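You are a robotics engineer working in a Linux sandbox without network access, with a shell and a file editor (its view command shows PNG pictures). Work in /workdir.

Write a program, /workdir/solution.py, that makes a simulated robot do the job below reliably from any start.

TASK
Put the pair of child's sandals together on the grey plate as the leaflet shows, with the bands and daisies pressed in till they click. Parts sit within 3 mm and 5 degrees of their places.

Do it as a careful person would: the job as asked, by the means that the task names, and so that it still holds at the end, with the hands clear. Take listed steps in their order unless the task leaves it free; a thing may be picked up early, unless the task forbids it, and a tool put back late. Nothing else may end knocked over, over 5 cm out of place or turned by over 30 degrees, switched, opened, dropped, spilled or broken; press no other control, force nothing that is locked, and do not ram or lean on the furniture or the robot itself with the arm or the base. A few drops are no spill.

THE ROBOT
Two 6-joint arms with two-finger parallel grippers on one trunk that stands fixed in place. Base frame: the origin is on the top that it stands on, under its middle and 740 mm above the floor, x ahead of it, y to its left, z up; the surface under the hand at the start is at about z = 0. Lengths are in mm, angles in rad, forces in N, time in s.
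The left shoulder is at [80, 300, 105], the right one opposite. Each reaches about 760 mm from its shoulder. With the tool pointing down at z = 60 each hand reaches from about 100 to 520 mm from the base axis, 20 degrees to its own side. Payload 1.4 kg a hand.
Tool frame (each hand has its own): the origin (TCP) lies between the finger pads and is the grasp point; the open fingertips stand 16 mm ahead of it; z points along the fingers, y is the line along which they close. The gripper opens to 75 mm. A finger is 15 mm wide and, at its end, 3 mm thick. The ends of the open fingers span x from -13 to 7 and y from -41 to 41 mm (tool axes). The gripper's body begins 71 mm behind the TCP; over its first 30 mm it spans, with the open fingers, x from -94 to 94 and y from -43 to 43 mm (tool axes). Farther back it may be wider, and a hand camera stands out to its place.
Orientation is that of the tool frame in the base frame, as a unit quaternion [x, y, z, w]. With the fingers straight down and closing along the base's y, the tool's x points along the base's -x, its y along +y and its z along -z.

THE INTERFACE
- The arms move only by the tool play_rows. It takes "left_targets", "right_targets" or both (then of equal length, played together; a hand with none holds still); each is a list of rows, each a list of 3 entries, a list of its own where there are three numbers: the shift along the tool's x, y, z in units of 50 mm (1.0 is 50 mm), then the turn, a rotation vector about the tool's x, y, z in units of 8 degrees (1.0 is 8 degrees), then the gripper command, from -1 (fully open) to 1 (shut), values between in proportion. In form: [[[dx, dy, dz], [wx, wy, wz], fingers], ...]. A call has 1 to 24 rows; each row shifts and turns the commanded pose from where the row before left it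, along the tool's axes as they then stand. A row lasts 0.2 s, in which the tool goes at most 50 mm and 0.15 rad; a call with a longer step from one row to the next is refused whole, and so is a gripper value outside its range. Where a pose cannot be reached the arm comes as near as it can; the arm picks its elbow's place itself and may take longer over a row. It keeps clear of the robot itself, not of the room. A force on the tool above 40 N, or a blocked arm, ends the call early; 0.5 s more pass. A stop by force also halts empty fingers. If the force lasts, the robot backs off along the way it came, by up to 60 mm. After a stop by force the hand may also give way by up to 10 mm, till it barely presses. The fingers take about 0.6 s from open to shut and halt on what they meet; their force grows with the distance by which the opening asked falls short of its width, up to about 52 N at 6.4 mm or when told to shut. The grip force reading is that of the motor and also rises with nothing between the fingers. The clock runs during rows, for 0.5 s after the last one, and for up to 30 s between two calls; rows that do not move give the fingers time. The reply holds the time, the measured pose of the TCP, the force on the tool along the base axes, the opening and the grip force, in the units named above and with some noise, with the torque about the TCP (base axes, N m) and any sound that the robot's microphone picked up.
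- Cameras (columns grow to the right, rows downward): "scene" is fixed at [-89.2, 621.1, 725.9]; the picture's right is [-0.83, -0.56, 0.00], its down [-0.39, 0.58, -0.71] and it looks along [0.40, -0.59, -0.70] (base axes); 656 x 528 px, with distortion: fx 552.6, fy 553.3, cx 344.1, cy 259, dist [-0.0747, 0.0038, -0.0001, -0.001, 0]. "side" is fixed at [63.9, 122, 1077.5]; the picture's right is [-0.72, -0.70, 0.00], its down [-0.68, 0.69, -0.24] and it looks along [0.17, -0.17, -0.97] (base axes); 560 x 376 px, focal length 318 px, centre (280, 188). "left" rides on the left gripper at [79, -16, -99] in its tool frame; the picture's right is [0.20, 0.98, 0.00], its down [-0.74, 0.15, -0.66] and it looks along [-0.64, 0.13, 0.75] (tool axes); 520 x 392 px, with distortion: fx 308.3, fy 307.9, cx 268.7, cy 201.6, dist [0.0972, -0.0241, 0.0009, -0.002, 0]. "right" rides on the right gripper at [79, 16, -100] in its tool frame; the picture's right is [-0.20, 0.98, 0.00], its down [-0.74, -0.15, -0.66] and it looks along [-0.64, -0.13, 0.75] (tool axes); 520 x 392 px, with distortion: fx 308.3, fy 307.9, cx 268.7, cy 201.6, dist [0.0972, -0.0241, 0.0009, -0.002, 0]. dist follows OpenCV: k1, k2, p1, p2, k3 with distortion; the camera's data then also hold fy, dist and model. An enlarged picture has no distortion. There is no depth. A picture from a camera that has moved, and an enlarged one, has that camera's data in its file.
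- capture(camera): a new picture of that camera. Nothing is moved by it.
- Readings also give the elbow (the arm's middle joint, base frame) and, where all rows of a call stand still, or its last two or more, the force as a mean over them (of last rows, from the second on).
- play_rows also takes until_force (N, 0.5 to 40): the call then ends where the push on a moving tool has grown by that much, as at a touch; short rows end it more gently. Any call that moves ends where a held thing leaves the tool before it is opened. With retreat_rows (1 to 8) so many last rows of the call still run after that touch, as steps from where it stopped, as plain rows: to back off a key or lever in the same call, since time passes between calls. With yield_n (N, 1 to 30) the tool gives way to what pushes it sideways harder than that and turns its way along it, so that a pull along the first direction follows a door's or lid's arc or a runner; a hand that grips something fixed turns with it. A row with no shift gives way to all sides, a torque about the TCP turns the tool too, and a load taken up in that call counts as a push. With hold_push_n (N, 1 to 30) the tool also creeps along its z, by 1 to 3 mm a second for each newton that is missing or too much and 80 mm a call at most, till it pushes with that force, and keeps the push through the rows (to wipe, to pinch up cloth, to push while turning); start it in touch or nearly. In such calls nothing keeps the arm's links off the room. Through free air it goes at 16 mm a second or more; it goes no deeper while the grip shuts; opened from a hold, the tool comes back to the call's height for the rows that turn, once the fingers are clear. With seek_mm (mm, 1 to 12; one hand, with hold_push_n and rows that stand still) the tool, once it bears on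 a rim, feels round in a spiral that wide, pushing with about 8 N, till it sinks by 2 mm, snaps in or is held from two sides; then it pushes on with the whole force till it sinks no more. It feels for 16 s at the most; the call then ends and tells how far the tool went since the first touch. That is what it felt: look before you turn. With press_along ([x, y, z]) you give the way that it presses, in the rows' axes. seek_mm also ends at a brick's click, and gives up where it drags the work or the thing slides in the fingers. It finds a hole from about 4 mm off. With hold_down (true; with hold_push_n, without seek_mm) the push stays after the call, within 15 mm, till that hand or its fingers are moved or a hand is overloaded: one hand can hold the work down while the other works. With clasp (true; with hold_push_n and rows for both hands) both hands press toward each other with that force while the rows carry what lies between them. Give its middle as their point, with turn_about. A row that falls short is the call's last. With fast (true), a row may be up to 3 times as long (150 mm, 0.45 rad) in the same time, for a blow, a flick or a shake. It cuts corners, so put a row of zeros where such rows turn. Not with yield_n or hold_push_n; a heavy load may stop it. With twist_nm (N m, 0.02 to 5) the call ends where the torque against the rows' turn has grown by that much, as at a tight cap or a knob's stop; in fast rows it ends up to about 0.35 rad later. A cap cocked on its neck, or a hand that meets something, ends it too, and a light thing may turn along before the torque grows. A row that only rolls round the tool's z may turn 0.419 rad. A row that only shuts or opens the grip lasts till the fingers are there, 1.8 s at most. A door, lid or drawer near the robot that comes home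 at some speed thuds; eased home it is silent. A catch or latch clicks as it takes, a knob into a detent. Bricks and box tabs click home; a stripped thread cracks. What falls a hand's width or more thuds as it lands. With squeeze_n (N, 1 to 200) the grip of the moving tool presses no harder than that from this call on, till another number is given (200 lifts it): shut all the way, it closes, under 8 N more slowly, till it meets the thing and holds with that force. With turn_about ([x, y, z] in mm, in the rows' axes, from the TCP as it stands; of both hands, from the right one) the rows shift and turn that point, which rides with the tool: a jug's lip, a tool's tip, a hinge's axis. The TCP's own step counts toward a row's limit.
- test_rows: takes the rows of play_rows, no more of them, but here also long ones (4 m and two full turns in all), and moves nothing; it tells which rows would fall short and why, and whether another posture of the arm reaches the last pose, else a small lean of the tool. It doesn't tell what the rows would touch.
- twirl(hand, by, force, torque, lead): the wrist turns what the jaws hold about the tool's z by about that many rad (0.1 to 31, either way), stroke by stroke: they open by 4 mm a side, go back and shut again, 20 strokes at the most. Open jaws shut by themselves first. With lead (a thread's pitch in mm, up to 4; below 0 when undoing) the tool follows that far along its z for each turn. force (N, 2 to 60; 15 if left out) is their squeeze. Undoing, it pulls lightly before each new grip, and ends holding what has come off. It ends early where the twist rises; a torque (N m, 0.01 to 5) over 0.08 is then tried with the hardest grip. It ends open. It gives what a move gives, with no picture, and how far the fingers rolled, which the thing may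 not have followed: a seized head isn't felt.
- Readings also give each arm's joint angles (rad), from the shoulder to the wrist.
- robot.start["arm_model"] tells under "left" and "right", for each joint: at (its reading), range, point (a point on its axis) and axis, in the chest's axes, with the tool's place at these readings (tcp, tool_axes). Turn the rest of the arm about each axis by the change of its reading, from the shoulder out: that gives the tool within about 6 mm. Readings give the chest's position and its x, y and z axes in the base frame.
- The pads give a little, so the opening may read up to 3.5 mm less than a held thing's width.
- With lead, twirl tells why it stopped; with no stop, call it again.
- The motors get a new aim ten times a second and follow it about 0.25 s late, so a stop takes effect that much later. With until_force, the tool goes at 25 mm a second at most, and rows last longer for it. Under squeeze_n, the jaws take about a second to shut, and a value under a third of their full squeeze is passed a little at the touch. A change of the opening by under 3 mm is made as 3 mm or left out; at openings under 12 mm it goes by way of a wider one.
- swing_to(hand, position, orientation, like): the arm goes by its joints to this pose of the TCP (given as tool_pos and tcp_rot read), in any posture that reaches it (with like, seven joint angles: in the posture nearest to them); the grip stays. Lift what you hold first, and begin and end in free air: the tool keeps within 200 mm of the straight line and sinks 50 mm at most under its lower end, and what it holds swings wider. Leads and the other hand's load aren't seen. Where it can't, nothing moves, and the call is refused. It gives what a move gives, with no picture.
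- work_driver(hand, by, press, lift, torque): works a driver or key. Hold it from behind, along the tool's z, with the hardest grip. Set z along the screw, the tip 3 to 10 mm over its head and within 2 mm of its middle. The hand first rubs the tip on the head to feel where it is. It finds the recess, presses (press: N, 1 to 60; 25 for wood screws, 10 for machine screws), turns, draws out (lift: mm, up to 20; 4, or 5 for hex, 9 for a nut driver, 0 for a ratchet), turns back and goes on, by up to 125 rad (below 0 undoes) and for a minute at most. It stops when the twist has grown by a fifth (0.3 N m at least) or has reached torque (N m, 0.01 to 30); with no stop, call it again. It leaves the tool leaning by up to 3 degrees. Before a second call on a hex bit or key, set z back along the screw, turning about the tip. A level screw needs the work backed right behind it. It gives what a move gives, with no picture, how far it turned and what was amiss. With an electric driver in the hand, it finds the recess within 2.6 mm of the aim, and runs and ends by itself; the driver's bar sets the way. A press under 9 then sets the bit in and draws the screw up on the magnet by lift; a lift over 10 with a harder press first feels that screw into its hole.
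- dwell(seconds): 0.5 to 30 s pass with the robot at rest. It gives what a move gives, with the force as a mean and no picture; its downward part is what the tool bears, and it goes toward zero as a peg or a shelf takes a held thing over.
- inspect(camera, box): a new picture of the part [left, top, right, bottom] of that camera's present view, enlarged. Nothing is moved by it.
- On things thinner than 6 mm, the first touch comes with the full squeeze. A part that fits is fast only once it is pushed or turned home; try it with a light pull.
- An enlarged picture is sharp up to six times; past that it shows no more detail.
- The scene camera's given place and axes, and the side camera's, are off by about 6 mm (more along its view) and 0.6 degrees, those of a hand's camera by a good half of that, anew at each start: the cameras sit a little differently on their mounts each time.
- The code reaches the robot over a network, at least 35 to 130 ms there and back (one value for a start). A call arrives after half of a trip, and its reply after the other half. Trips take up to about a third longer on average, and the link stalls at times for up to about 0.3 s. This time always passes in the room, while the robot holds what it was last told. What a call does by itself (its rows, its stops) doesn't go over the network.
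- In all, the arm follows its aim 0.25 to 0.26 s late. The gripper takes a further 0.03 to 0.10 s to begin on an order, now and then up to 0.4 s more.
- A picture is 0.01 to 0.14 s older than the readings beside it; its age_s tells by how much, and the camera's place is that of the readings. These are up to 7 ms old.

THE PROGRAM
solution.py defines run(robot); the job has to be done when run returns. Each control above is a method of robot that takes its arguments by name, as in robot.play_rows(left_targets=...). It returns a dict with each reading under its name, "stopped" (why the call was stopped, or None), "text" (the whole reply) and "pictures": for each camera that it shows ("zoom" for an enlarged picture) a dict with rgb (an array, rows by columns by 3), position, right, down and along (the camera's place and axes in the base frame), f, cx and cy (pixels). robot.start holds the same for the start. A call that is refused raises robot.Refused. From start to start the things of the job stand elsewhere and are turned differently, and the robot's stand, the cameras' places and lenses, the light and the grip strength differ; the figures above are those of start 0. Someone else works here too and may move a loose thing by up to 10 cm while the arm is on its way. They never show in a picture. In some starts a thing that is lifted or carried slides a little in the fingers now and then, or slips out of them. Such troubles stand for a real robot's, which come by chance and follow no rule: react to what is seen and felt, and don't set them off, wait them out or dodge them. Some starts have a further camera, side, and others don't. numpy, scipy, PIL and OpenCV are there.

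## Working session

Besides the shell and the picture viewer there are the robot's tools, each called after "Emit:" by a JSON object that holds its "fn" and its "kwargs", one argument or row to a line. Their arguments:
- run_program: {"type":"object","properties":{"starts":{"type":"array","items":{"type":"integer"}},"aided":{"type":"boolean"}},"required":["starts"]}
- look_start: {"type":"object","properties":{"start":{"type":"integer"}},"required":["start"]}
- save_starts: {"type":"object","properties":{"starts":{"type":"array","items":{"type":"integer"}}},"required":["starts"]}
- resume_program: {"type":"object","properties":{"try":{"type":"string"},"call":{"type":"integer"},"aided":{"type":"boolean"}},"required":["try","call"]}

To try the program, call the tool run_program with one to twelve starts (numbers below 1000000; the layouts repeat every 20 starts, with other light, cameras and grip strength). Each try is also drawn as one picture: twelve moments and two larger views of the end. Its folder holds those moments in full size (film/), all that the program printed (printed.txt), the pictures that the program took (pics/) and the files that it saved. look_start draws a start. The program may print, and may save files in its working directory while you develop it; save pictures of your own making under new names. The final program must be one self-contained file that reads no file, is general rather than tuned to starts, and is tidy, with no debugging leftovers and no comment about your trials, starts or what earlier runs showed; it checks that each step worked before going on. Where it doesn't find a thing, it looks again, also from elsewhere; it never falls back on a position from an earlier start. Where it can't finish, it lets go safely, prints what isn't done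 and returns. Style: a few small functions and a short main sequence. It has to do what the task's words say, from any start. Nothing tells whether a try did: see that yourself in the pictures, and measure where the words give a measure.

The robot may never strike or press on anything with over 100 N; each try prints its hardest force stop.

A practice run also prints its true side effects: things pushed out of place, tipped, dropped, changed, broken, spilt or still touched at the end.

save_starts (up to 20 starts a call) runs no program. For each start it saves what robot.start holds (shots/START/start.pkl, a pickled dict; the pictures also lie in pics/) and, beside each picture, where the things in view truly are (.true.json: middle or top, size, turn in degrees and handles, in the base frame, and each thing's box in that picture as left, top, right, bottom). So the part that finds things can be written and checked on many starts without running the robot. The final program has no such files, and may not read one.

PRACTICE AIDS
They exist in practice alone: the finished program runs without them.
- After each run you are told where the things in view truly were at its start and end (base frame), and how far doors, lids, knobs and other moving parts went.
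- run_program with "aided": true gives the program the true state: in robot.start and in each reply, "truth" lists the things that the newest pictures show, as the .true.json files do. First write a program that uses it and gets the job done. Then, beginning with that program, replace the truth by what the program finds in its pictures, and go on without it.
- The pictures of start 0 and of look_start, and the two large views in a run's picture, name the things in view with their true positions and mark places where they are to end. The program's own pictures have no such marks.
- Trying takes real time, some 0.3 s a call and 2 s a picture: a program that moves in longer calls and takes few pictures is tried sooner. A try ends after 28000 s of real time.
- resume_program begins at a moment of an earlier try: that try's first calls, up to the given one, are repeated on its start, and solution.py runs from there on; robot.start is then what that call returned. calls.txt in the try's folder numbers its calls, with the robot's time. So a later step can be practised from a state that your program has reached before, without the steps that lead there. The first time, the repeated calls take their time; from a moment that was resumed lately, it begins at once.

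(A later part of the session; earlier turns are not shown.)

Emit:
{"fn": "run_program", "kwargs": {
  "starts": [121,123,124,125,126,128,129,131,132,135,147,149]
}}

```text
start 121: the program ran to its end; ended at 1203 s after 998 calls; force stops 0; side effects: none; picture: runs/063_start121/film.png
truly, at the start (base frame, mm): sandal assembly plate middle [287.0, 30.0, 8.0], turned -86.0 degrees; left sandal tread middle [273.0, 207.0, 29.0], turned 0.0 degrees; left cork platform middle [273.0, 307.0, 23.0], turned 0.0 degrees; left footbed middle [273.0, 407.0, 19.0], turned 0.0 degrees; right sandal tread middle [273.0, -157.0, 29.0], turned 0.0 degrees; right cork platform middle [273.0, -257.0, 23.0], turned 0.0 degrees; right footbed middle [273.0, -357.0, 19.0], turned 0.0 degrees; instep band middle [457.0, 396.0, 19.0], turned -76.0 degrees; middle band middle [451.0, 203.0, 32.0], turned 0.0 degrees; left toe band middle [515.0, 290.0, 8.0], turned 169.0 degrees; daisy stud middle [423.0, 291.0, 15.0], turned 108.0 degrees; instep band middle [440.0, -454.0, 8.0], turned 74.0 degrees; middle band middle [451.0, -153.0, 32.0], turned 0.0 degrees; right toe band middle [451.0, -263.0, 31.0], turned 0.0 degrees; daisy stud middle [408.0, -157.0, 15.0], turned 69.0 degrees; left sandal parts board middle [315.0, 308.0, 11.0], turned -90.0 degrees
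truly, at the end (base frame, mm): sandal assembly plate middle [287.0, 30.0, 8.0], turned -86.0 degrees; left sandal tread middle [283.0, 80.0, 21.0], turned 5.0 degrees; left cork platform middle [282.0, 80.0, 21.0], turned 5.0 degrees; left footbed middle [282.0, 80.0, 31.0], turned 5.0 degrees; right sandal tread middle [290.0, -20.0, 21.0], turned 4.0 degrees; right cork platform middle [290.0, -21.0, 21.0], turned 4.0 degrees; right footbed middle [290.0, -21.0, 31.0], turned 4.0 degrees; instep band middle [276.0, 83.0, 51.0], turned 5.0 degrees; middle band middle [316.0, 83.0, 43.0], turned -175.0 degrees; left toe band middle [355.0, 84.0, 42.0], turned -175.0 degrees; daisy stud middle [355.0, 84.0, 64.0], turned 96.0 degrees; instep band middle [284.0, -25.0, 51.0], turned 3.0 degrees; middle band middle [323.0, -19.0, 43.0], turned 3.0 degrees; right toe band middle [362.0, -14.0, 42.0], turned 4.0 degrees; daisy stud middle [362.0, -14.0, 64.0], turned 93.0 degrees; left sandal parts board middle [315.0, 308.0, 11.0], turned -90.0 degrees
, 0.1] | footbed 0.93/38 [0.2, -0.0, 0.3, -0.0, 0.1, -0.1] | instep 0.50/0  | middle 0.91/80  | toe 0.93/38 
[981] over [-0.28  0.36  0.74  0.11 -0.03  0.04] [0.3, 0.3, 1.8]
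[982] HEARD snap
[982] press right [0.25 0.2  1.  ] 0.0 20 stopped in row 16 snap [-1.24 -0.14 -1.78  0.94 -1.05  0.15] [-3.1, -3.4, 1.4]
[985]  refine 159 daisy 0.94/117 [0.7, -1.2, -1.3, 0.0, 0.1, -0.2] | footbed 0.93/39 [0.9, -0.7, 0.0, 0.0, 0.1, -0.2] | instep 0.50/0  | middle 0.92/81  | toe 0.93/37 
[985]    miss [ 0.2  0.1 -0.5  0.1 -0.1  0.1] 0.2
[990]  refine 160 plate 0.96/78 [0.0, 0.0, 0.0, 0.0, 0.0, 0.0] | footbed 0.97/91 [0.0, 0.0, 0.0, 0.0, 0.0, 0.0] | instep 0.78/108  | middle 0.89/128  | toe 0.84/64 
[990] SANDAL left ['left'] [-1.3 -0.  -0.   0.  -0.   0.8]
[996]  refine 161 plate 0.88/56 [0.0, 0.0, 0.0, 0.0, 0.0, 0.0] | footbed 0.95/60 [0.0, 0.0, 0.0, 0.0, 0.0, 0.0] | instep 0.79/104  | middle 0.91/89  | toe 0.93/61 
[996] SANDAL right ['right'] [-1.5 -1.2 -0.   0.  -0.  -0.9]
Both sandals are put together.
.                                                                                                                                                                                                                                                                                                                                                                                                                                                                                                                                                                                                                                                                                                                                                                                                                                                                                                                                                                                                                                                                                                                                                                                                                                                                                                                                                                                                                                                                                                          
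clicks 8 troubles 1 errors 0 heard []

start 123: the program ran to its end; ended at 1116 s after 939 calls; force stops 0; side effects: none; picture: runs/063_start123/film.png
truly, at the start (base frame, mm): sandal assembly plate middle [311.0, 77.0, 8.0], turned -87.0 degrees; left sandal tread middle [235.0, 227.0, 25.0], turned -17.0 degrees; left cork platform middle [323.0, 357.0, 23.0], turned 0.0 degrees; left footbed middle [323.0, 457.0, 19.0], turned 0.0 degrees; right sandal tread middle [282.0, -75.0, 27.0], turned 18.0 degrees; right cork platform middle [321.0, -207.0, 23.0], turned 0.0 degrees; right footbed middle [321.0, -307.0, 19.0], turned 0.0 degrees; instep band middle [533.0, 436.0, 13.0], turned -152.0 degrees; middle band middle [501.0, 253.0, 32.0], turned 0.0 degrees; left toe band middle [507.0, 352.0, 20.0], turned -77.0 degrees; daisy stud middle [450.0, 308.0, 21.0], turned -90.0 degrees; instep band middle [520.0, -395.0, 8.0], turned 123.0 degrees; middle band middle [499.0, -102.0, 32.0], turned 0.0 degrees; right toe band middle [499.0, -212.0, 31.0], turned 0.0 degrees; daisy stud middle [455.0, -248.0, 15.0], turned 154.0 degrees; left sandal parts board middle [365.0, 358.0, 11.0], turned -90.0 degrees
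truly, at the end (base frame, mm): sandal assembly plate middle [311.0, 77.0, 8.0], turned -87.0 degrees; left sandal tread middle [308.0, 127.0, 21.0], turned 3.0 degrees; left cork platform middle [308.0, 127.0, 21.0], turned 3.0 degrees; left footbed middle [308.0, 127.0, 31.0], turned 3.0 degrees; right sandal tread middle [314.0, 27.0, 21.0], turned 2.0 degrees; right cork platform middle [313.0, 26.0, 21.0], turned 2.0 degrees; right footbed middle [313.0, 26.0, 31.0], turned 2.0 degrees; instep band middle [302.0, 130.0, 51.0], turned 3.0 degrees; middle band middle [342.0, 129.0, 43.0], turned -178.0 degrees; left toe band middle [381.0, 128.0, 42.0], turned -177.0 degrees; daisy stud middle [381.0, 128.0, 64.0], turned 33.0 degrees; instep band middle [307.0, 22.0, 51.0], turned 3.0 degrees; middle band middle [347.0, 27.0, 43.0], turned 2.0 degrees; right toe band middle [386.0, 31.0, 42.0], turned 3.0 degrees; daisy stud middle [386.0, 31.0, 64.0], turned -148.0 degrees; left sandal parts board middle [365.0, 358.0, 11.0], turned -90.0 degrees
0.2] | footbed 0.93/36 [0.1, 0.1, 0.3, -0.0, 0.0, 0.1] | instep 0.50/0  | middle 0.95/89  | toe 0.93/40 
[921] over [ 0.83  0.14 -0.46  0.04 -0.21  0.09] [3.1, -3.8, 1.4]
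[922] HEARD snap
[922] press left [ 0.29 -0.22  1.  ] 0.0 20 stopped in row 19 snap [-1.18  2.3  -2.55 -1.69 -2.68  0.12] [-4.5, 4.3, 2.9]
[925]  refine 158 daisy 0.95/121 [0.2, 1.0, -1.8, -0.0, 0.1, -0.1] | footbed 0.93/36 [-0.1, 0.7, -0.3, -0.0, 0.3, 0.1] | instep 0.50/0  | middle 0.94/88  | toe 0.93/40 
[925]    miss [ 0.5 -0.5 -0.5  0.3 -0.2 -0.8] 0.7
[929]  refine 159 plate 0.96/70 [0.0, 0.0, 0.0, 0.0, 0.0, 0.0] | footbed 0.93/141 [0.0, 0.0, 0.0, 0.0, 0.0, 0.0] | instep 0.70/93  | middle 0.91/126  | toe 0.88/116 
[929] SANDAL left ['left'] [-1.5 -0.3  0.   0.  -0.   0.2]
[936]  refine 160 plate 0.89/55 [0.0, 0.0, 0.0, 0.0, 0.0, 0.0] | footbed 0.96/73 [0.0, 0.0, 0.0, 0.0, 0.0, 0.0] | instep 0.83/77  | middle 0.85/109  | toe 0.90/91 
[936] SANDAL right ['right'] [-0.9 -0.7 -0.  -0.  -0.  -0.4]
Both sandals are put together.
.                                                                                                                                                                                                                                                                                                                                                                                                                                                                                                                                                                                                                                                                                                                                                                                                                                                                                                                                                                                                                                                                                                                                                                                                                                                                                                                                                                                                                                                                                                          
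clicks 8 troubles 1 errors 0 heard []

start 124: the program ran to its end; ended at 1055 s after 904 calls; force stops 0; side effects: none; picture: runs/063_start124/film.png
truly, at the start (base frame, mm): sandal assembly plate middle [280.0, -25.0, 8.0], turned -90.0 degrees; left sandal tread middle [205.0, 102.0, 25.0], turned 149.0 degrees; left cork platform middle [273.0, 251.0, 23.0], turned 0.0 degrees; left footbed middle [274.0, 351.0, 19.0], turned 0.0 degrees; right sandal tread middle [304.0, -161.0, 26.0], turned 173.0 degrees; right cork platform middle [273.0, -307.0, 23.0], turned 0.0 degrees; right footbed middle [273.0, -407.0, 19.0], turned 0.0 degrees; instep band middle [480.0, 411.0, 8.0], turned 42.0 degrees; middle band middle [451.0, 145.0, 32.0], turned 0.0 degrees; left toe band middle [451.0, 255.0, 31.0], turned 0.0 degrees; daisy stud middle [388.0, 167.0, 15.0], turned 93.0 degrees; instep band middle [451.0, -418.0, 40.0], turned 0.0 degrees; middle band middle [451.0, -203.0, 32.0], turned 0.0 degrees; right toe band middle [412.0, -328.0, 16.0], turned -64.0 degrees; daisy stud middle [409.0, -443.0, 15.0], turned -144.0 degrees; right sandal parts board middle [315.0, -308.0, 11.0], turned -90.0 degrees
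truly, at the end (base frame, mm): sandal assembly plate middle [280.0, -25.0, 8.0], turned -90.0 degrees; left sandal tread middle [280.0, 25.0, 21.0], turned 0.0 degrees; left cork platform middle [279.0, 25.0, 21.0], turned 0.0 degrees; left footbed middle [279.0, 25.0, 31.0], turned 0.0 degrees; right sandal tread middle [280.0, -75.0, 21.0], turned 0.0 degrees; right cork platform middle [281.0, -76.0, 21.0], turned 0.0 degrees; right footbed middle [280.0, -75.0, 31.0], turned 0.0 degrees; instep band middle [273.0, 29.0, 51.0], turned 0.0 degrees; middle band middle [313.0, 25.0, 43.0], turned 0.0 degrees; left toe band middle [352.0, 22.0, 42.0], turned 0.0 degrees; daisy stud middle [352.0, 22.0, 64.0], turned 150.0 degrees; instep band middle [274.0, -79.0, 51.0], turned 0.0 degrees; middle band middle [314.0, -76.0, 43.0], turned -180.0 degrees; right toe band middle [353.0, -74.0, 42.0], turned -180.0 degrees; daisy stud middle [353.0, -74.0, 64.0], turned 88.0 degrees; duster middle [214.0, 505.0, 19.0], its own corners [[283.0, 550.0, 1.0], [262.0, 476.0, 18.0], [124.0, 454.0, 1.0], [127.0, 536.0, 11.0]], 24% lying open
] | footbed 0.84/33 [-0.3, 0.2, 0.1, 0.0, 0.2, 0.0] | instep 0.50/0  | middle 0.91/79  | toe 0.93/34 
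[885] over [ 0.03 -0.56 -0.97 -0.05  0.21 -0.25] [0.3, 0.5, 1.2]
[886] HEARD snap
[886] press right [0.34 0.25 1.  ] 0.0 20 stopped in row 14 snap [-0.11 -1.35 -1.51  0.97 -1.21 -0.26] [-4.3, -2.6, 1.9]
[889]  refine 149 daisy 0.97/124 [-0.6, -0.3, -0.8, -0.2, -0.2, 0.1] | footbed 0.91/36 [-0.8, -0.5, 0.2, -0.0, -0.0, 0.3] | instep 0.50/0  | middle 0.92/81  | toe 0.93/36 
[889]    miss [-0.  -0.  -0.1  0.6 -0.  -2.2] 0.0
[895]  refine 150 plate 0.92/65 [0.0, 0.0, 0.0, 0.0, 0.0, 0.0] | footbed 0.95/108 [0.0, 0.0, 0.0, 0.0, 0.0, 0.0] | instep 0.92/142  | middle 0.89/124  | toe 0.92/92 
[895] SANDAL left ['left'] [-1.  -0.   0.  -0.  -0.  -0.2]
[902]  refine 151 plate 0.89/69 [0.0, 0.0, 0.0, 0.0, 0.0, 0.0] | footbed 0.97/103 [0.0, 0.0, 0.0, 0.0, 0.0, 0.0] | instep 0.74/102  | middle 0.88/133  | toe 0.89/82 
[902] SANDAL right ['right'] [-0.4 -0.1 -0.  -0.  -0.  -0.1]
Both sandals are put together.
.                                                                                                                                                                                                                                                                                                                                                                                                                                                                                                                                                                                                                                                                                                                                                                                                                                                                                                                                                                                                                                                                                                                                                                                                                                                                                                                                                                                                                                                                                                          
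clicks 8 troubles 0 errors 0 heard []

start 125: the program ran to its end; ended at 1138 s after 988 calls; force stops 0; side effects: none; picture: runs/063_start125/film.png
truly, at the start (base frame, mm): sandal assembly plate middle [267.0, -71.0, 8.0], turned -89.0 degrees; left sandal tread middle [188.0, 54.0, 25.0], turned 35.0 degrees; left cork platform middle [257.0, 211.0, 23.0], turned 1.0 degrees; left footbed middle [256.0, 311.0, 19.0], turned 1.0 degrees; right sandal tread middle [296.0, -215.0, 25.0], turned 7.0 degrees; right cork platform middle [274.0, -365.0, 23.0], turned 1.0 degrees; right footbed middle [275.0, -465.0, 19.0], turned 1.0 degrees; instep band middle [407.0, 365.0, 13.0], turned -132.0 degrees; middle band middle [436.0, 109.0, 32.0], turned 1.0 degrees; left toe band middle [545.0, 198.0, 8.0], turned 82.0 degrees; daisy stud middle [348.0, 69.0, 15.0], turned -19.0 degrees; instep band middle [463.0, -466.0, 20.0], turned -19.0 degrees; middle band middle [450.0, -258.0, 32.0], turned 1.0 degrees; right toe band middle [453.0, -415.0, 15.0], turned -40.0 degrees; daisy stud middle [394.0, -294.0, 15.0], turned 7.0 degrees; right sandal parts board middle [316.0, -365.0, 11.0], turned -89.0 degrees
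truly, at the end (base frame, mm): sandal assembly plate middle [267.0, -71.0, 8.0], turned -89.0 degrees; left sandal tread middle [266.0, -21.0, 21.0], turned 1.0 degrees; left cork platform middle [266.0, -21.0, 21.0], turned 1.0 degrees; left footbed middle [266.0, -21.0, 31.0], turned 1.0 degrees; right sandal tread middle [267.0, -122.0, 21.0], turned 0.0 degrees; right cork platform middle [267.0, -122.0, 21.0], turned 0.0 degrees; right footbed middle [267.0, -121.0, 31.0], turned 0.0 degrees; instep band middle [259.0, -17.0, 51.0], turned 2.0 degrees; middle band middle [299.0, -20.0, 43.0], turned 2.0 degrees; left toe band middle [338.0, -21.0, 42.0], turned -179.0 degrees; daisy stud middle [338.0, -21.0, 64.0], turned -29.0 degrees; instep band middle [260.0, -125.0, 51.0], turned 0.0 degrees; middle band middle [300.0, -122.0, 43.0], turned -180.0 degrees; right toe band middle [339.0, -120.0, 42.0], turned 0.0 degrees; daisy stud middle [339.0, -120.0, 64.0], turned 29.0 degrees; duster middle [214.0, 455.0, 19.0], its own corners [[283.0, 500.0, 1.0], [262.0, 426.0, 18.0], [124.0, 404.0, 1.0], [127.0, 486.0, 11.0]], 24% lying open
| footbed 0.93/38 [0.5, -0.3, 0.1, -0.1, -0.1, -0.1] | instep 0.50/0  | middle 0.91/79  | toe 0.93/36 
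[969] over [-0.95  0.1   0.21 -0.01  0.08 -0.17] [-1.0, -0.4, 1.8]
[970] HEARD snap
[970] press right [0.35 0.21 1.  ] 0.3 20 stopped in row 14 snap [-1.2  -0.99 -3.18  0.81 -1.41  0.04] [-1.2, -2.1, 4.4]
[973]  refine 161 daisy 0.96/126 [0.6, -1.5, -1.5, -0.0, 0.1, -0.3] | footbed 0.93/38 [0.5, -0.5, -0.8, 0.0, 0.1, -0.2] | instep 0.50/0  | middle 0.91/79  | toe 0.89/36 
[973]    miss [-0.6 -0.3  0.6  0.3 -0.3 -0.3] 0.6
[979]  refine 162 plate 0.96/70 [0.0, 0.0, 0.0, 0.0, 0.0, 0.0] | footbed 0.91/135 [0.0, 0.0, 0.0, 0.0, 0.0, 0.0] | instep 0.75/84  | middle 0.87/116  | toe 0.91/112 
[979] SANDAL left ['left'] [-1.1  0.7  0.   0.   0.   0.8]
[986]  refine 163 plate 0.96/77 [0.0, 0.0, 0.0, 0.0, 0.0, 0.0] | footbed 0.97/107 [0.0, 0.0, 0.0, 0.0, 0.0, 0.0] | instep 0.60/84  | middle 0.86/131  | toe 0.86/83 
[986] SANDAL right ['right'] [-1.3 -0.3  0.  -0.  -0.  -0.8]
Both sandals are put together.
.                                                                                                                                                                                                                                                                                                                                                                                                                                                                                                                                                                                                                                                                                                                                                                                                                                                                                                                                                                                                                                                                                                                                                                                                                                                                                                                                                                                                                                                                                                          
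clicks 8 troubles 1 errors 0 heard []

start 126: the program ran to its end; ended at 1190 s after 1023 calls; force stops 0; side effects: none; picture: runs/063_start126/film.png
truly, at the start (base frame, mm): sandal assembly plate middle [327.0, -9.0, 8.0], turned -90.0 degrees; left sandal tread middle [319.0, 192.0, 29.0], turned 1.0 degrees; left cork platform middle [317.0, 292.0, 23.0], turned 1.0 degrees; left footbed middle [314.0, 392.0, 19.0], turned 1.0 degrees; right sandal tread middle [292.0, -130.0, 26.0], turned -143.0 degrees; right cork platform middle [320.0, -291.0, 23.0], turned 0.0 degrees; right footbed middle [320.0, -391.0, 19.0], turned 0.0 degrees; instep band middle [500.0, 422.0, 23.0], turned 68.0 degrees; middle band middle [582.0, 305.0, 8.0], turned 63.0 degrees; left toe band middle [494.0, 302.0, 31.0], turned 1.0 degrees; daisy stud middle [471.0, 196.0, 15.0], turned 120.0 degrees; instep band middle [463.0, -355.0, 16.0], turned 59.0 degrees; middle band middle [498.0, -187.0, 32.0], turned 0.0 degrees; right toe band middle [498.0, -297.0, 31.0], turned 0.0 degrees; daisy stud middle [447.0, -242.0, 21.0], turned -90.0 degrees; left sandal parts board middle [359.0, 293.0, 11.0], turned -89.0 degrees
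truly, at the end (base frame, mm): sandal assembly plate middle [327.0, -9.0, 8.0], turned -90.0 degrees; left sandal tread middle [328.0, 41.0, 21.0], turned 0.0 degrees; left cork platform middle [328.0, 41.0, 21.0], turned 0.0 degrees; left footbed middle [328.0, 41.0, 31.0], turned 1.0 degrees; right sandal tread middle [328.0, -59.0, 21.0], turned 0.0 degrees; right cork platform middle [328.0, -59.0, 21.0], turned 0.0 degrees; right footbed middle [328.0, -59.0, 31.0], turned 0.0 degrees; instep band middle [321.0, 45.0, 51.0], turned -179.0 degrees; middle band middle [361.0, 42.0, 43.0], turned 0.0 degrees; left toe band middle [400.0, 40.0, 42.0], turned 0.0 degrees; daisy stud middle [400.0, 40.0, 64.0], turned 91.0 degrees; instep band middle [322.0, -62.0, 51.0], turned 180.0 degrees; middle band middle [362.0, -59.0, 43.0], turned -1.0 degrees; right toe band middle [401.0, -57.0, 42.0], turned 0.0 degrees; daisy stud middle [401.0, -57.0, 64.0], turned -91.0 degrees; duster middle [264.0, 555.0, 19.0], its own corners [[333.0, 600.0, 1.0], [312.0, 526.0, 18.0], [174.0, 504.0, 1.0], [177.0, 586.0, 11.0]], 24% lying open
tbed 0.93/37 [0.2, 0.0, 0.6, -0.1, 0.0, -0.1] | instep 0.50/0  | middle 0.91/80  | toe 0.93/35 
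[1006] over [-0.2   0.87 -1.25  0.27  0.2  -0.07] [1.1, 1.1, 0.3]
[1007] HEARD snap
[1007] press right [0.28 0.16 1.  ] 0.3 20 stopped in row 16 snap [-0.84  0.35 -2.71  0.91 -1.01 -0.09] [-3.8, -3.1, 1.8]
[1010]  refine 166 daisy 0.96/120 [0.3, -1.2, -1.1, -0.1, -0.0, 0.1] | footbed 0.93/39 [0.7, -0.8, -0.2, 0.0, 0.0, -0.1] | instep 0.50/0  | middle 0.92/80  | toe 0.93/35 
[1010]    miss [-0.1 -0.1  0.2  0.3  0.3 -0.1] 0.2
[1015]  refine 167 plate 0.97/87 [0.0, 0.0, 0.0, 0.0, 0.0, 0.0] | footbed 0.77/92 [0.0, 0.0, 0.0, 0.0, 0.0, 0.0] | instep 0.61/84  | middle 0.89/137  | toe 0.82/103 
[1015] SANDAL left ['left'] [-0.5  0.4  0.   0.  -0.   0.6]
[1021]  refine 168 plate 0.97/97 [0.0, 0.0, 0.0, 0.0, 0.0, 0.0] | footbed 0.96/106 [0.0, 0.0, 0.0, 0.0, 0.0, 0.0] | instep 0.82/124  | middle 0.92/133  | toe 0.80/64 
[1021] SANDAL right ['right'] [ 0.1  0.1 -0.  -0.  -0.  -0.4]
Both sandals are put together.
.                                                                                                                                                                                                                                                                                                                                                                                                                                                                                                                                                                                                                                                                                                                                                                                                                                                                                                                                                                                                                                                                                                                                                                                                                                                                                                                                                                                                                                                                                                          
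clicks 8 troubles 1 errors 0 heard []

start 128: the program ran to its end; ended at 1218 s after 1073 calls; force stops 0; side effects: none; picture: runs/063_start128/film.png
truly, at the start (base frame, mm): sandal assembly plate middle [259.0, -20.0, 8.0], turned -90.0 degrees; left sandal tread middle [270.0, 160.0, 29.0], turned 0.0 degrees; left cork platform middle [271.0, 260.0, 23.0], turned 0.0 degrees; left footbed middle [272.0, 360.0, 19.0], turned 0.0 degrees; right sandal tread middle [273.0, -207.0, 29.0], turned 0.0 degrees; right cork platform middle [273.0, -307.0, 23.0], turned 0.0 degrees; right footbed middle [273.0, -407.0, 19.0], turned 0.0 degrees; instep band middle [513.0, 361.0, 8.0], turned -152.0 degrees; middle band middle [412.0, 20.0, 8.0], turned 3.0 degrees; left toe band middle [517.0, 260.0, 8.0], turned 15.0 degrees; daisy stud middle [410.0, 117.0, 15.0], turned 54.0 degrees; instep band middle [459.0, -439.0, 19.0], turned 105.0 degrees; middle band middle [451.0, -203.0, 32.0], turned 0.0 degrees; right toe band middle [451.0, -313.0, 31.0], turned 0.0 degrees; daisy stud middle [411.0, -170.0, 15.0], turned 117.0 degrees; right sandal parts board middle [315.0, -308.0, 11.0], turned -90.0 degrees
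truly, at the end (base frame, mm): sandal assembly plate middle [259.0, -20.0, 8.0], turned -90.0 degrees; left sandal tread middle [258.0, 30.0, 21.0], turned 1.0 degrees; left cork platform middle [258.0, 31.0, 21.0], turned 1.0 degrees; left footbed middle [258.0, 31.0, 31.0], turned 1.0 degrees; right sandal tread middle [259.0, -71.0, 21.0], turned 0.0 degrees; right cork platform middle [259.0, -71.0, 21.0], turned 0.0 degrees; right footbed middle [258.0, -71.0, 31.0], turned 0.0 degrees; instep band middle [252.0, 34.0, 51.0], turned 1.0 degrees; middle band middle [291.0, 32.0, 43.0], turned 1.0 degrees; left toe band middle [330.0, 30.0, 42.0], turned 1.0 degrees; daisy stud middle [330.0, 30.0, 64.0], turned 31.0 degrees; instep band middle [252.0, -75.0, 51.0], turned 180.0 degrees; middle band middle [292.0, -71.0, 43.0], turned -1.0 degrees; right toe band middle [331.0, -69.0, 42.0], turned 0.0 degrees; daisy stud middle [331.0, -69.0, 64.0], turned 150.0 degrees; duster middle [214.0, 505.0, 19.0], its own corners [[283.0, 550.0, 1.0], [262.0, 476.0, 18.0], [124.0, 454.0, 1.0], [127.0, 536.0, 11.0]], 24% lying open
d 0.91/40 [0.9, -0.1, -0.1, 0.0, 0.2, -0.3] | instep 0.50/0  | middle 0.90/79  | toe 0.93/37 
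[1056] over [ 0.21  0.03  0.77  0.21 -0.24 -0.04] [-1.1, -0.3, 1.2]
[1057] HEARD snap
[1057] press right [0.29 0.2  1.  ] 0.0 20 stopped in row 15 snap [ 0.52 -0.48 -2.08  0.9  -1.25 -0.06] [-3.9, -1.7, 2.9]
[1060]  refine 174 daisy 0.96/123 [0.5, -0.8, -0.9, 0.0, -0.1, -0.2] | footbed 0.89/39 [0.5, -0.5, 0.3, 0.0, 0.0, -0.2] | instep 0.50/0  | middle 0.95/84  | toe 0.94/41 
[1060]    miss [-0.   0.3 -0.3  0.3 -0.3  0.5] 0.4
[1065]  refine 175 plate 0.96/69 [0.0, 0.0, 0.0, 0.0, 0.0, 0.0] | footbed 0.94/113 [0.0, 0.0, 0.0, 0.0, 0.0, 0.0] | instep 0.83/126  | middle 0.79/109  | toe 0.89/88 
[1065] SANDAL left ['left'] [-1.8  1.   0.   0.   0.   1. ]
[1071]  refine 176 plate 0.96/74 [0.0, 0.0, 0.0, 0.0, 0.0, 0.0] | footbed 0.97/102 [0.0, 0.0, 0.0, 0.0, 0.0, 0.0] | instep 0.77/105  | middle 0.92/140  | toe 0.86/84 
[1071] SANDAL right ['right'] [-1.7 -0.4  0.   0.  -0.  -0.6]
Both sandals are put together.
.                                                                                                                                                                                                                                                                                                                                                                                                                                                                                                                                                                                                                                                                                                                                                                                                                                                                                                                                                                                                                                                                                                                                                                                                                                                                                                                                                                                                                                                                                                          
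clicks 8 troubles 0 errors 0 heard []

start 129: the program ran to its end; ended at 1206 s after 979 calls; force stops 0; side effects: none; picture: runs/063_start129/film.png
truly, at the start (base frame, mm): sandal assembly plate middle [264.0, 24.0, 8.0], turned -96.0 degrees; left sandal tread middle [273.0, 207.0, 29.0], turned 0.0 degrees; left cork platform middle [273.0, 307.0, 23.0], turned 0.0 degrees; left footbed middle [273.0, 407.0, 19.0], turned 0.0 degrees; right sandal tread middle [179.0, -113.0, 21.0], turned -155.0 degrees; right cork platform middle [260.0, -272.0, 23.0], turned 3.0 degrees; right footbed middle [264.0, -372.0, 19.0], turned 3.0 degrees; instep band middle [513.0, 432.0, 8.0], turned -23.0 degrees; middle band middle [443.0, 257.0, 30.0], turned -95.0 degrees; left toe band middle [495.0, 335.0, 8.0], turned 78.0 degrees; daisy stud middle [429.0, 138.0, 12.0], turned 177.0 degrees; instep band middle [442.0, -375.0, 40.0], turned 3.0 degrees; middle band middle [433.0, -160.0, 32.0], turned 3.0 degrees; right toe band middle [438.0, -270.0, 31.0], turned 3.0 degrees; daisy stud middle [386.0, -180.0, 15.0], turned -80.0 degrees; left sandal parts board middle [315.0, 308.0, 11.0], turned -90.0 degrees
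truly, at the end (base frame, mm): sandal assembly plate middle [264.0, 24.0, 8.0], turned -96.0 degrees; left sandal tread middle [268.0, 74.0, 21.0], turned -6.0 degrees; left cork platform middle [268.0, 74.0, 21.0], turned -6.0 degrees; left footbed middle [267.0, 74.0, 31.0], turned -6.0 degrees; right sandal tread middle [258.0, -25.0, 21.0], turned -6.0 degrees; right cork platform middle [257.0, -25.0, 21.0], turned -6.0 degrees; right footbed middle [257.0, -25.0, 31.0], turned -6.0 degrees; instep band middle [262.0, 79.0, 51.0], turned -6.0 degrees; middle band middle [301.0, 71.0, 43.0], turned -6.0 degrees; left toe band middle [340.0, 65.0, 42.0], turned -5.0 degrees; daisy stud middle [340.0, 65.0, 64.0], turned -155.0 degrees; instep band middle [250.0, -28.0, 51.0], turned 174.0 degrees; middle band middle [291.0, -29.0, 43.0], turned -6.0 degrees; right toe band middle [329.0, -30.0, 42.0], turned -6.0 degrees; daisy stud middle [329.0, -30.0, 64.0], turned 143.0 degrees; left sandal parts board middle [315.0, 308.0, 11.0], turned -90.0 degrees
0.1] | footbed 0.91/38 [-0.1, -0.1, -0.1, 0.0, 0.0, 0.1] | instep 0.50/0  | middle 0.96/86  | toe 0.93/37 
[964] over [-0.33 -0.43 -0.74  0.05  0.05 -0.09] [-0.1, -0.4, 1.4]
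[965] HEARD snap
[965] press left [ 0.26 -0.24  1.  ] 0.0 20 stopped in row 15 snap [-0.76  1.11 -2.62 -0.9  -1.07  0.02] [-4.2, 1.4, 3.5]
[968]  refine 159 daisy 0.98/119 [0.5, 1.1, -0.9, 0.0, 0.1, 0.1] | footbed 0.91/38 [0.9, 0.9, 0.0, 0.0, -0.1, 0.1] | instep 0.50/0  | middle 0.95/84  | toe 0.93/38 
[968]    miss [-0.3  0.2  0.7  0.2 -0.3  0.3] 0.3
[972]  refine 160 plate 0.95/84 [0.0, 0.0, 0.0, 0.0, 0.0, 0.0] | footbed 0.93/113 [0.0, 0.0, 0.0, 0.0, 0.0, 0.0] | instep 0.61/86  | middle 0.94/145  | toe 0.85/101 
[972] SANDAL left ['left'] [-1.7  0.2  0.   0.  -0.  -0. ]
[977]  refine 161 plate 0.84/61 [0.0, 0.0, 0.0, 0.0, 0.0, 0.0] | footbed 0.94/99 [0.0, 0.0, 0.0, 0.0, 0.0, 0.0] | instep 0.93/122  | middle 0.88/128  | toe 0.81/59 
[977] SANDAL right ['right'] [-1.9  0.4  0.  -0.  -0.  -0.5]
Both sandals are put together.
.                                                                                                                                                                                                                                                                                                                                                                                                                                                                                                                                                                                                                                                                                                                                                                                                                                                                                                                                                                                                                                                                                                                                                                                                                                                                                                                                                                                                                                                                                                          
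clicks 8 troubles 0 errors 0 heard []

start 131: the program ran to its end; ended at 1174 s after 994 calls; force stops 0; side effects: none; picture: runs/063_start131/film.png
truly, at the start (base frame, mm): sandal assembly plate middle [280.0, 25.0, 8.0], turned -90.0 degrees; left sandal tread middle [238.0, 200.0, 29.0], turned 4.0 degrees; left cork platform middle [273.0, 307.0, 23.0], turned 0.0 degrees; left footbed middle [273.0, 407.0, 19.0], turned 0.0 degrees; right sandal tread middle [286.0, -135.0, 26.0], turned 6.0 degrees; right cork platform middle [262.0, -271.0, 23.0], turned 6.0 degrees; right footbed middle [271.0, -370.0, 19.0], turned 6.0 degrees; instep band middle [469.0, 457.0, 9.0], turned -135.0 degrees; middle band middle [503.0, 278.0, 8.0], turned 41.0 degrees; left toe band middle [451.0, 313.0, 31.0], turned 0.0 degrees; daisy stud middle [399.0, 152.0, 7.0], turned -155.0 degrees; instep band middle [508.0, -333.0, 30.0], turned -98.0 degrees; middle band middle [466.0, -172.0, 22.0], turned 5.0 degrees; right toe band middle [430.0, -310.0, 16.0], turned -179.0 degrees; daisy stud middle [383.0, -209.0, 21.0], turned -84.0 degrees; left sandal parts board middle [315.0, 308.0, 11.0], turned -90.0 degrees
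truly, at the end (base frame, mm): sandal assembly plate middle [280.0, 25.0, 8.0], turned -90.0 degrees; left sandal tread middle [279.0, 75.0, 21.0], turned 0.0 degrees; left cork platform middle [279.0, 74.0, 21.0], turned 0.0 degrees; left footbed middle [278.0, 74.0, 31.0], turned 0.0 degrees; right sandal tread middle [279.0, -24.0, 21.0], turned 0.0 degrees; right cork platform middle [279.0, -24.0, 21.0], turned 0.0 degrees; right footbed middle [279.0, -24.0, 31.0], turned 0.0 degrees; instep band middle [272.0, 78.0, 51.0], turned 0.0 degrees; middle band middle [312.0, 74.0, 43.0], turned 180.0 degrees; left toe band middle [351.0, 72.0, 42.0], turned 180.0 degrees; daisy stud middle [351.0, 72.0, 64.0], turned -90.0 degrees; instep band middle [273.0, -28.0, 51.0], turned 0.0 degrees; middle band middle [313.0, -24.0, 43.0], turned 0.0 degrees; right toe band middle [352.0, -22.0, 42.0], turned 180.0 degrees; daisy stud middle [352.0, -22.0, 64.0], turned -32.0 degrees; left sandal parts board middle [315.0, 308.0, 11.0], turned -90.0 degrees
footbed 0.75/30 [0.4, 0.2, 0.3, 0.1, -0.0, 0.2] | instep 0.50/0  | middle 0.97/84  | toe 0.93/37 
[979] over [-2.04  2.58 -1.51  0.15  0.33 -0.02] [-1.2, 1.2, -1.2]
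[980] HEARD snap
[980] press left [ 0.26 -0.22  1.  ] 0.0 20 stopped in row 13 snap [-0.63  1.34 -1.78 -0.64 -0.91 -0.01] [-3.5, 2.7, 3.0]
[983]  refine 159 daisy 0.89/113 [-0.2, -0.2, -0.8, 0.2, -0.2, -0.1] | footbed 0.75/30 [-0.3, -0.4, -0.3, 0.0, -0.0, -0.2] | instep 0.50/0  | middle 0.97/86  | toe 0.93/37 
[983]    miss [-0.2 -0.1 -0.2 -0.3 -0.5 -0.4] 0.1
[987]  refine 160 plate 0.97/87 [0.0, 0.0, 0.0, 0.0, 0.0, 0.0] | footbed 0.68/79 [0.0, 0.0, 0.0, 0.0, 0.0, 0.0] | instep 0.75/102  | middle 0.90/129  | toe 0.92/120 
[987] SANDAL left ['left'] [-1.9 -0.6  0.   0.  -0.  -0. ]
[992]  refine 161 plate 0.93/71 [0.0, 0.0, 0.0, 0.0, 0.0, 0.0] | footbed 0.97/137 [0.0, 0.0, 0.0, 0.0, 0.0, 0.0] | instep 0.76/112  | middle 0.89/124  | toe 0.79/56 
[992] SANDAL right ['right'] [-1.4  0.4  0.   0.  -0.  -0.4]
Both sandals are put together.
.                                                                                                                                                                                                                                                                                                                                                                                                                                                                                                                                                                                                                                                                                                                                                                                                                                                                                                                                                                                                                                                                                                                                                                                                                                                                                                                                                                                                                                                                                                          
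clicks 8 troubles 0 errors 0 heard []

start 132: the program ran to its end; ended at 1285 s after 1028 calls; force stops 0; side effects: none; picture: runs/063_start132/film.png
truly, at the start (base frame, mm): sandal assembly plate middle [329.0, -65.0, 8.0], turned -93.0 degrees; left sandal tread middle [322.0, 49.0, 25.0], turned 159.0 degrees; left cork platform middle [323.0, 207.0, 23.0], turned 0.0 degrees; left footbed middle [323.0, 307.0, 19.0], turned 0.0 degrees; right sandal tread middle [323.0, -261.0, 29.0], turned -2.0 degrees; right cork platform middle [320.0, -361.0, 23.0], turned -2.0 degrees; right footbed middle [317.0, -461.0, 19.0], turned -2.0 degrees; instep band middle [500.0, 353.0, 13.0], turned -154.0 degrees; middle band middle [501.0, 103.0, 32.0], turned 0.0 degrees; left toe band middle [501.0, 213.0, 31.0], turned 0.0 degrees; daisy stud middle [450.0, 158.0, 21.0], turned -90.0 degrees; instep band middle [535.0, -446.0, 13.0], turned -12.0 degrees; middle band middle [501.0, -262.0, 32.0], turned -2.0 degrees; right toe band middle [498.0, -372.0, 31.0], turned -2.0 degrees; daisy stud middle [464.0, -238.0, 15.0], turned 91.0 degrees; right sandal parts board middle [362.0, -363.0, 11.0], turned -92.0 degrees
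truly, at the end (base frame, mm): sandal assembly plate middle [329.0, -65.0, 8.0], turned -93.0 degrees; left sandal tread middle [331.0, -17.0, 21.0], turned -3.0 degrees; left cork platform middle [331.0, -17.0, 21.0], turned -3.0 degrees; left footbed middle [331.0, -17.0, 31.0], turned -3.0 degrees; right sandal tread middle [326.0, -116.0, 21.0], turned -4.0 degrees; right cork platform middle [325.0, -116.0, 21.0], turned -4.0 degrees; right footbed middle [325.0, -116.0, 31.0], turned -4.0 degrees; instep band middle [325.0, -13.0, 51.0], turned -3.0 degrees; middle band middle [364.0, -18.0, 43.0], turned -4.0 degrees; left toe band middle [403.0, -23.0, 42.0], turned -3.0 degrees; daisy stud middle [403.0, -23.0, 64.0], turned -153.0 degrees; instep band middle [319.0, -119.0, 51.0], turned -4.0 degrees; middle band middle [359.0, -119.0, 43.0], turned 176.0 degrees; right toe band middle [398.0, -119.0, 42.0], turned 176.0 degrees; daisy stud middle [398.0, -119.0, 64.0], turned 86.0 degrees; duster middle [264.0, 455.0, 19.0], its own corners [[333.0, 500.0, 1.0], [312.0, 426.0, 18.0], [174.0, 404.0, 1.0], [177.0, 486.0, 11.0]], 24% lying open
bed 0.75/30 [0.5, -0.7, -0.0, 0.0, 0.1, -0.2] | instep 0.50/0  | middle 0.97/81  | toe 0.93/35 
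[1009] over [ 0.25  0.03 -0.03  0.01 -0.07 -0.06] [1.0, 1.0, 2.4]
[1010] HEARD snap
[1010] press right [0.31 0.15 1.  ] 0.0 20 stopped in row 15 snap [-1.   -0.93 -2.06  0.53 -1.32 -0.08] [-4.8, -2.7, 3.2]
[1013]  refine 168 daisy 0.90/111 [-0.0, -0.3, -1.0, -0.1, -0.1, -0.1] | footbed 0.82/33 [-0.4, 0.0, -0.3, 0.0, 0.0, 0.1] | instep 0.50/0  | middle 0.97/84  | toe 0.93/35 
[1013]    miss [-0.   0.1  0.1 -0.3 -0.3  0.6] 0.1
[1019]  refine 169 plate 0.96/61 [0.0, 0.0, 0.0, 0.0, 0.0, 0.0] | footbed 0.85/76 [0.0, 0.0, 0.0, 0.0, 0.0, 0.0] | instep 0.74/113  | middle 0.86/117  | toe 0.73/58 
[1019] SANDAL left ['left'] [-1.4 -0.9  0.   0.  -0.  -0.2]
[1026]  refine 170 plate 0.84/75 [0.0, 0.0, 0.0, 0.0, 0.0, 0.0] | footbed 0.95/119 [0.0, 0.0, 0.0, 0.0, 0.0, 0.0] | instep 0.71/96  | middle 0.88/155  | toe 0.80/75 
[1026] SANDAL right ['right'] [-1.  -0.7  0.  -0.  -0.  -1.1]
Both sandals are put together.
.                                                                                                                                                                                                                                                                                                                                                                                                                                                                                                                                                                                                                                                                                                                                                                                                                                                                                                                                                                                                                                                                                                                                                                                                                                                                                                                                                                                                                                                                                                          
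clicks 8 troubles 2 errors 0 heard []

start 135: the program ran to its end; ended at 1209 s after 1038 calls; force stops 0; side effects: none; picture: runs/063_start135/film.png
truly, at the start (base frame, mm): sandal assembly plate middle [312.0, 128.0, 8.0], turned -95.0 degrees; left sandal tread middle [323.0, 307.0, 29.0], turned 0.0 degrees; left cork platform middle [323.0, 407.0, 23.0], turned 0.0 degrees; left footbed middle [323.0, 507.0, 19.0], turned 0.0 degrees; right sandal tread middle [306.0, -66.0, 29.0], turned 2.0 degrees; right cork platform middle [310.0, -166.0, 23.0], turned 2.0 degrees; right footbed middle [314.0, -266.0, 19.0], turned 2.0 degrees; instep band middle [497.0, 557.0, 20.0], turned 102.0 degrees; middle band middle [501.0, 303.0, 32.0], turned 0.0 degrees; left toe band middle [501.0, 413.0, 31.0], turned 0.0 degrees; daisy stud middle [462.0, 364.0, 17.0], turned -68.0 degrees; instep band middle [539.0, -123.0, 8.0], turned -160.0 degrees; middle band middle [483.0, -54.0, 32.0], turned 2.0 degrees; right toe band middle [465.0, -134.0, 16.0], turned -100.0 degrees; daisy stud middle [461.0, -274.0, 15.0], turned 96.0 degrees; duster middle [264.0, 655.0, 19.0], its own corners [[333.0, 700.0, 1.0], [312.0, 626.0, 18.0], [174.0, 604.0, 1.0], [177.0, 686.0, 11.0]], 24% lying open
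truly, at the end (base frame, mm): sandal assembly plate middle [312.0, 128.0, 8.0], turned -95.0 degrees; left sandal tread middle [316.0, 177.0, 21.0], turned -5.0 degrees; left cork platform middle [316.0, 176.0, 21.0], turned -6.0 degrees; left footbed middle [316.0, 176.0, 31.0], turned -6.0 degrees; right sandal tread middle [308.0, 79.0, 21.0], turned -5.0 degrees; right cork platform middle [308.0, 79.0, 21.0], turned -5.0 degrees; right footbed middle [308.0, 79.0, 31.0], turned -5.0 degrees; instep band middle [310.0, 181.0, 51.0], turned 174.0 degrees; middle band middle [350.0, 173.0, 43.0], turned -6.0 degrees; left toe band middle [388.0, 167.0, 42.0], turned -6.0 degrees; daisy stud middle [388.0, 167.0, 64.0], turned -96.0 degrees; instep band middle [301.0, 75.0, 51.0], turned 174.0 degrees; middle band middle [341.0, 75.0, 43.0], turned -5.0 degrees; right toe band middle [380.0, 74.0, 42.0], turned 174.0 degrees; daisy stud middle [380.0, 74.0, 64.0], turned 143.0 degrees; left sandal parts board middle [365.0, 408.0, 11.0], turned -90.0 degrees
 -0.2, 0.4, -0.1, 0.1, -0.1] | instep 0.50/0  | middle 0.97/92  | toe 0.94/43 
[1021] over [-2.46 -0.    0.03  0.12  0.36  0.25] [-0.7, 1.6, 0.7]
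[1022] HEARD snap
[1022] press left [ 0.28 -0.17  1.  ] 0.0 20 stopped in row 15 snap [-1.12  1.53 -2.34 -1.06 -1.35  0.47] [-3.6, 1.1, 2.7]
[1025]  refine 171 daisy 0.94/121 [0.9, 0.9, -1.4, -0.1, 0.1, 0.2] | footbed 0.49/17 [0.5, 0.7, -0.1, -0.1, 0.2, 0.1] | instep 0.50/0  | middle 0.97/90  | toe 0.94/42 
[1025]    miss [ 0.3  1.  -0.5 -0.3  0.2 -1.3] 1.0
[1029] way left 2
[1030]  refine 172 plate 0.95/75 [0.0, 0.0, 0.0, 0.0, 0.0, 0.0] | footbed 0.96/121 [0.0, 0.0, 0.0, 0.0, 0.0, 0.0] | instep 0.70/95  | middle 0.91/109  | toe 0.94/102 
[1030] SANDAL left ['left'] [-1.  -1.2  0.   0.  -0.  -0.5]
[1036]  refine 173 plate 0.95/80 [0.0, 0.0, 0.0, 0.0, 0.0, 0.0] | footbed 0.69/79 [0.0, 0.0, 0.0, 0.0, 0.0, 0.0] | instep 0.79/114  | middle 0.86/131  | toe 0.92/83 
[1036] SANDAL right ['right'] [ 0.1  0.5  0.   0.  -0.  -0.6]
Both sandals are put together.
.                                                                                                                                                                                                                                                                                                                                                                                                                                                                                                                                                                                                                                                                                                                                                                                                                                                                                                                                                                                                                                                                                                                                                                                                                                                                                                                                                                                                                                                                                                          
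clicks 8 troubles 0 errors 0 heard []

start 147: the program ran to its end; ended at 1305 s after 1079 calls; force stops 0; side effects: none; picture: runs/063_start147/film.png
truly, at the start (base frame, mm): sandal assembly plate middle [303.0, 61.0, 8.0], turned -90.0 degrees; left sandal tread middle [323.0, 257.0, 29.0], turned 0.0 degrees; left cork platform middle [323.0, 357.0, 23.0], turned 0.0 degrees; left footbed middle [323.0, 457.0, 19.0], turned 0.0 degrees; right sandal tread middle [238.0, -68.0, 24.0], turned -16.0 degrees; right cork platform middle [313.0, -216.0, 23.0], turned 1.0 degrees; right footbed middle [315.0, -316.0, 19.0], turned 1.0 degrees; instep band middle [578.0, 465.0, 8.0], turned 160.0 degrees; middle band middle [467.0, 203.0, 13.0], turned -50.0 degrees; left toe band middle [585.0, 358.0, 8.0], turned 26.0 degrees; daisy stud middle [453.0, 384.0, 15.0], turned 178.0 degrees; instep band middle [493.0, -322.0, 40.0], turned 1.0 degrees; middle band middle [488.0, -107.0, 32.0], turned 1.0 degrees; right toe band middle [491.0, -217.0, 31.0], turned 1.0 degrees; daisy stud middle [446.0, -231.0, 15.0], turned 105.0 degrees; left sandal parts board middle [365.0, 358.0, 11.0], turned -90.0 degrees
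truly, at the end (base frame, mm): sandal assembly plate middle [303.0, 61.0, 8.0], turned -90.0 degrees; left sandal tread middle [303.0, 112.0, 21.0], turned 0.0 degrees; left cork platform middle [303.0, 112.0, 21.0], turned 0.0 degrees; left footbed middle [303.0, 111.0, 31.0], turned 0.0 degrees; right sandal tread middle [303.0, 12.0, 21.0], turned 0.0 degrees; right cork platform middle [302.0, 12.0, 21.0], turned 0.0 degrees; right footbed middle [302.0, 12.0, 31.0], turned 0.0 degrees; instep band middle [296.0, 116.0, 51.0], turned 180.0 degrees; middle band middle [336.0, 112.0, 43.0], turned 180.0 degrees; left toe band middle [375.0, 110.0, 42.0], turned 0.0 degrees; daisy stud middle [375.0, 110.0, 64.0], turned -90.0 degrees; instep band middle [296.0, 8.0, 51.0], turned 0.0 degrees; middle band middle [336.0, 12.0, 43.0], turned 0.0 degrees; right toe band middle [375.0, 14.0, 42.0], turned 0.0 degrees; daisy stud middle [375.0, 14.0, 64.0], turned 90.0 degrees; left sandal parts board middle [365.0, 358.0, 11.0], turned -90.0 degrees
ed 0.54/19 [0.2, 0.3, -0.1, 0.0, 0.0, 0.2] | instep 0.50/0  | middle 0.94/86  | toe 0.93/40 
[1063] over [-0.2  -0.11  0.41 -0.18  0.01 -0.18] [-1.3, 0.0, 1.6]
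[1064] HEARD snap
[1064] press left [ 0.28 -0.23  1.  ] 0.7 20 stopped in row 16 snap [-1.47  1.31 -2.49 -1.16 -1.33 -0.25] [-4.0, 3.4, 1.7]
[1067]  refine 177 daisy 0.91/117 [-0.1, -0.1, -1.1, 0.3, -0.0, 0.0] | footbed 0.93/35 [-0.3, -0.2, 0.0, 0.0, 0.2, -0.0] | instep 0.50/0  | middle 0.96/91  | toe 0.89/48 
[1067]    miss [-0.  -0.2  0.2  0.5 -0.1  0.3] 0.1
[1071]  refine 178 plate 0.97/87 [0.0, 0.0, 0.0, 0.0, 0.0, 0.0] | footbed 0.92/114 [0.0, 0.0, 0.0, 0.0, 0.0, 0.0] | instep 0.72/101  | middle 0.90/127  | toe 0.87/113 
[1071] SANDAL left ['left'] [-1.1  0.7  0.  -0.   0.   0.3]
[1077]  refine 179 plate 0.96/71 [0.0, 0.0, 0.0, 0.0, 0.0, 0.0] | footbed 0.96/75 [0.0, 0.0, 0.0, 0.0, 0.0, 0.0] | instep 0.73/103  | middle 0.79/108  | toe 0.84/79 
[1077] SANDAL right ['right'] [-1.1  0.7  0.   0.  -0.  -0.2]
Both sandals are put together.
.                                                                                                                                                                                                                                                                                                                                                                                                                                                                                                                                                                                                                                                                                                                                                                                                                                                                                                                                                                                                                                                                                                                                                                                                                                                                                                                                                                                                                                                                                                          
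clicks 8 troubles 1 errors 0 heard []

start 149: the program ran to its end; ended at 1186 s after 1017 calls; force stops 0; side effects: none; picture: runs/063_start149/film.png
truly, at the start (base frame, mm): sandal assembly plate middle [264.0, 24.0, 8.0], turned -96.0 degrees; left sandal tread middle [273.0, 207.0, 29.0], turned 0.0 degrees; left cork platform middle [273.0, 307.0, 23.0], turned 0.0 degrees; left footbed middle [273.0, 407.0, 19.0], turned 0.0 degrees; right sandal tread middle [179.0, -113.0, 21.0], turned -155.0 degrees; right cork platform middle [260.0, -272.0, 23.0], turned 3.0 degrees; right footbed middle [264.0, -372.0, 19.0], turned 3.0 degrees; instep band middle [513.0, 432.0, 8.0], turned -23.0 degrees; middle band middle [443.0, 257.0, 30.0], turned -95.0 degrees; left toe band middle [495.0, 335.0, 8.0], turned 78.0 degrees; daisy stud middle [429.0, 138.0, 12.0], turned 177.0 degrees; instep band middle [442.0, -375.0, 40.0], turned 3.0 degrees; middle band middle [433.0, -160.0, 32.0], turned 3.0 degrees; right toe band middle [438.0, -270.0, 31.0], turned 3.0 degrees; daisy stud middle [386.0, -180.0, 15.0], turned -80.0 degrees; left sandal parts board middle [315.0, 308.0, 11.0], turned -90.0 degrees
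truly, at the end (base frame, mm): sandal assembly plate middle [264.0, 24.0, 8.0], turned -96.0 degrees; left sandal tread middle [268.0, 75.0, 21.0], turned -5.0 degrees; left cork platform middle [267.0, 75.0, 21.0], turned -5.0 degrees; left footbed middle [267.0, 75.0, 31.0], turned -5.0 degrees; right sandal tread middle [258.0, -25.0, 21.0], turned -6.0 degrees; right cork platform middle [257.0, -24.0, 21.0], turned -6.0 degrees; right footbed middle [258.0, -25.0, 31.0], turned -6.0 degrees; instep band middle [261.0, 79.0, 51.0], turned -5.0 degrees; middle band middle [301.0, 73.0, 43.0], turned -5.0 degrees; left toe band middle [339.0, 67.0, 42.0], turned -5.0 degrees; daisy stud middle [339.0, 67.0, 64.0], turned 145.0 degrees; instep band middle [251.0, -27.0, 51.0], turned 174.0 degrees; middle band middle [291.0, -28.0, 43.0], turned 174.0 degrees; right toe band middle [330.0, -30.0, 42.0], turned -6.0 degrees; daisy stud middle [330.0, -30.0, 64.0], turned -36.0 degrees; left sandal parts board middle [315.0, 308.0, 11.0], turned -90.0 degrees
| footbed 0.93/38 [0.0, 0.3, 0.1, -0.0, 0.0, 0.0] | instep 0.50/0  | middle 0.92/81  | toe 0.93/37 
[1002] over [-0.16  0.58 -1.    0.02 -0.15 -0.05] [0.4, 1.0, 1.4]
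[1003] HEARD snap
[1003] press left [ 0.28 -0.22  1.  ] 0.0 20 stopped in row 14 snap [ 0.48  1.49 -2.41 -0.61 -0.97  0.01] [-3.4, 3.2, 2.1]
[1006]  refine 165 daisy 0.97/120 [1.2, 1.7, -1.0, -0.1, 0.1, 0.5] | footbed 0.93/40 [1.3, 0.8, 0.1, -0.0, 0.0, 0.4] | instep 0.50/0  | middle 0.92/81  | toe 0.93/37 
[1006]    miss [-0.4  0.2  0.1 -0.4 -0.3 -0.3] 0.4
[1010]  refine 166 plate 0.96/87 [0.0, 0.0, 0.0, 0.0, 0.0, 0.0] | footbed 0.97/118 [0.0, 0.0, 0.0, 0.0, 0.0, 0.0] | instep 0.56/78  | middle 0.93/138  | toe 0.79/95 
[1010] SANDAL left ['left'] [-1.7  0.8  0.   0.  -0.   1. ]
[1015]  refine 167 plate 0.96/79 [0.0, 0.0, 0.0, 0.0, 0.0, 0.0] | footbed 0.82/94 [0.0, 0.0, 0.0, 0.0, 0.0, 0.0] | instep 0.83/122  | middle 0.84/126  | toe 0.94/70 
[1015] SANDAL right ['right'] [-1.2  0.7  0.   0.  -0.  -0.1]
Both sandals are put together.
.                                                                                                                                                                                                                                                                                                                                                                                                                                                                                                                                                                                                                                                                                                                                                                                                                                                                                                                                                                                                                                                                                                                                                                                                                                                                                                                                                                                                                                                                                                          
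clicks 8 troubles 0 errors 0 heard []
```

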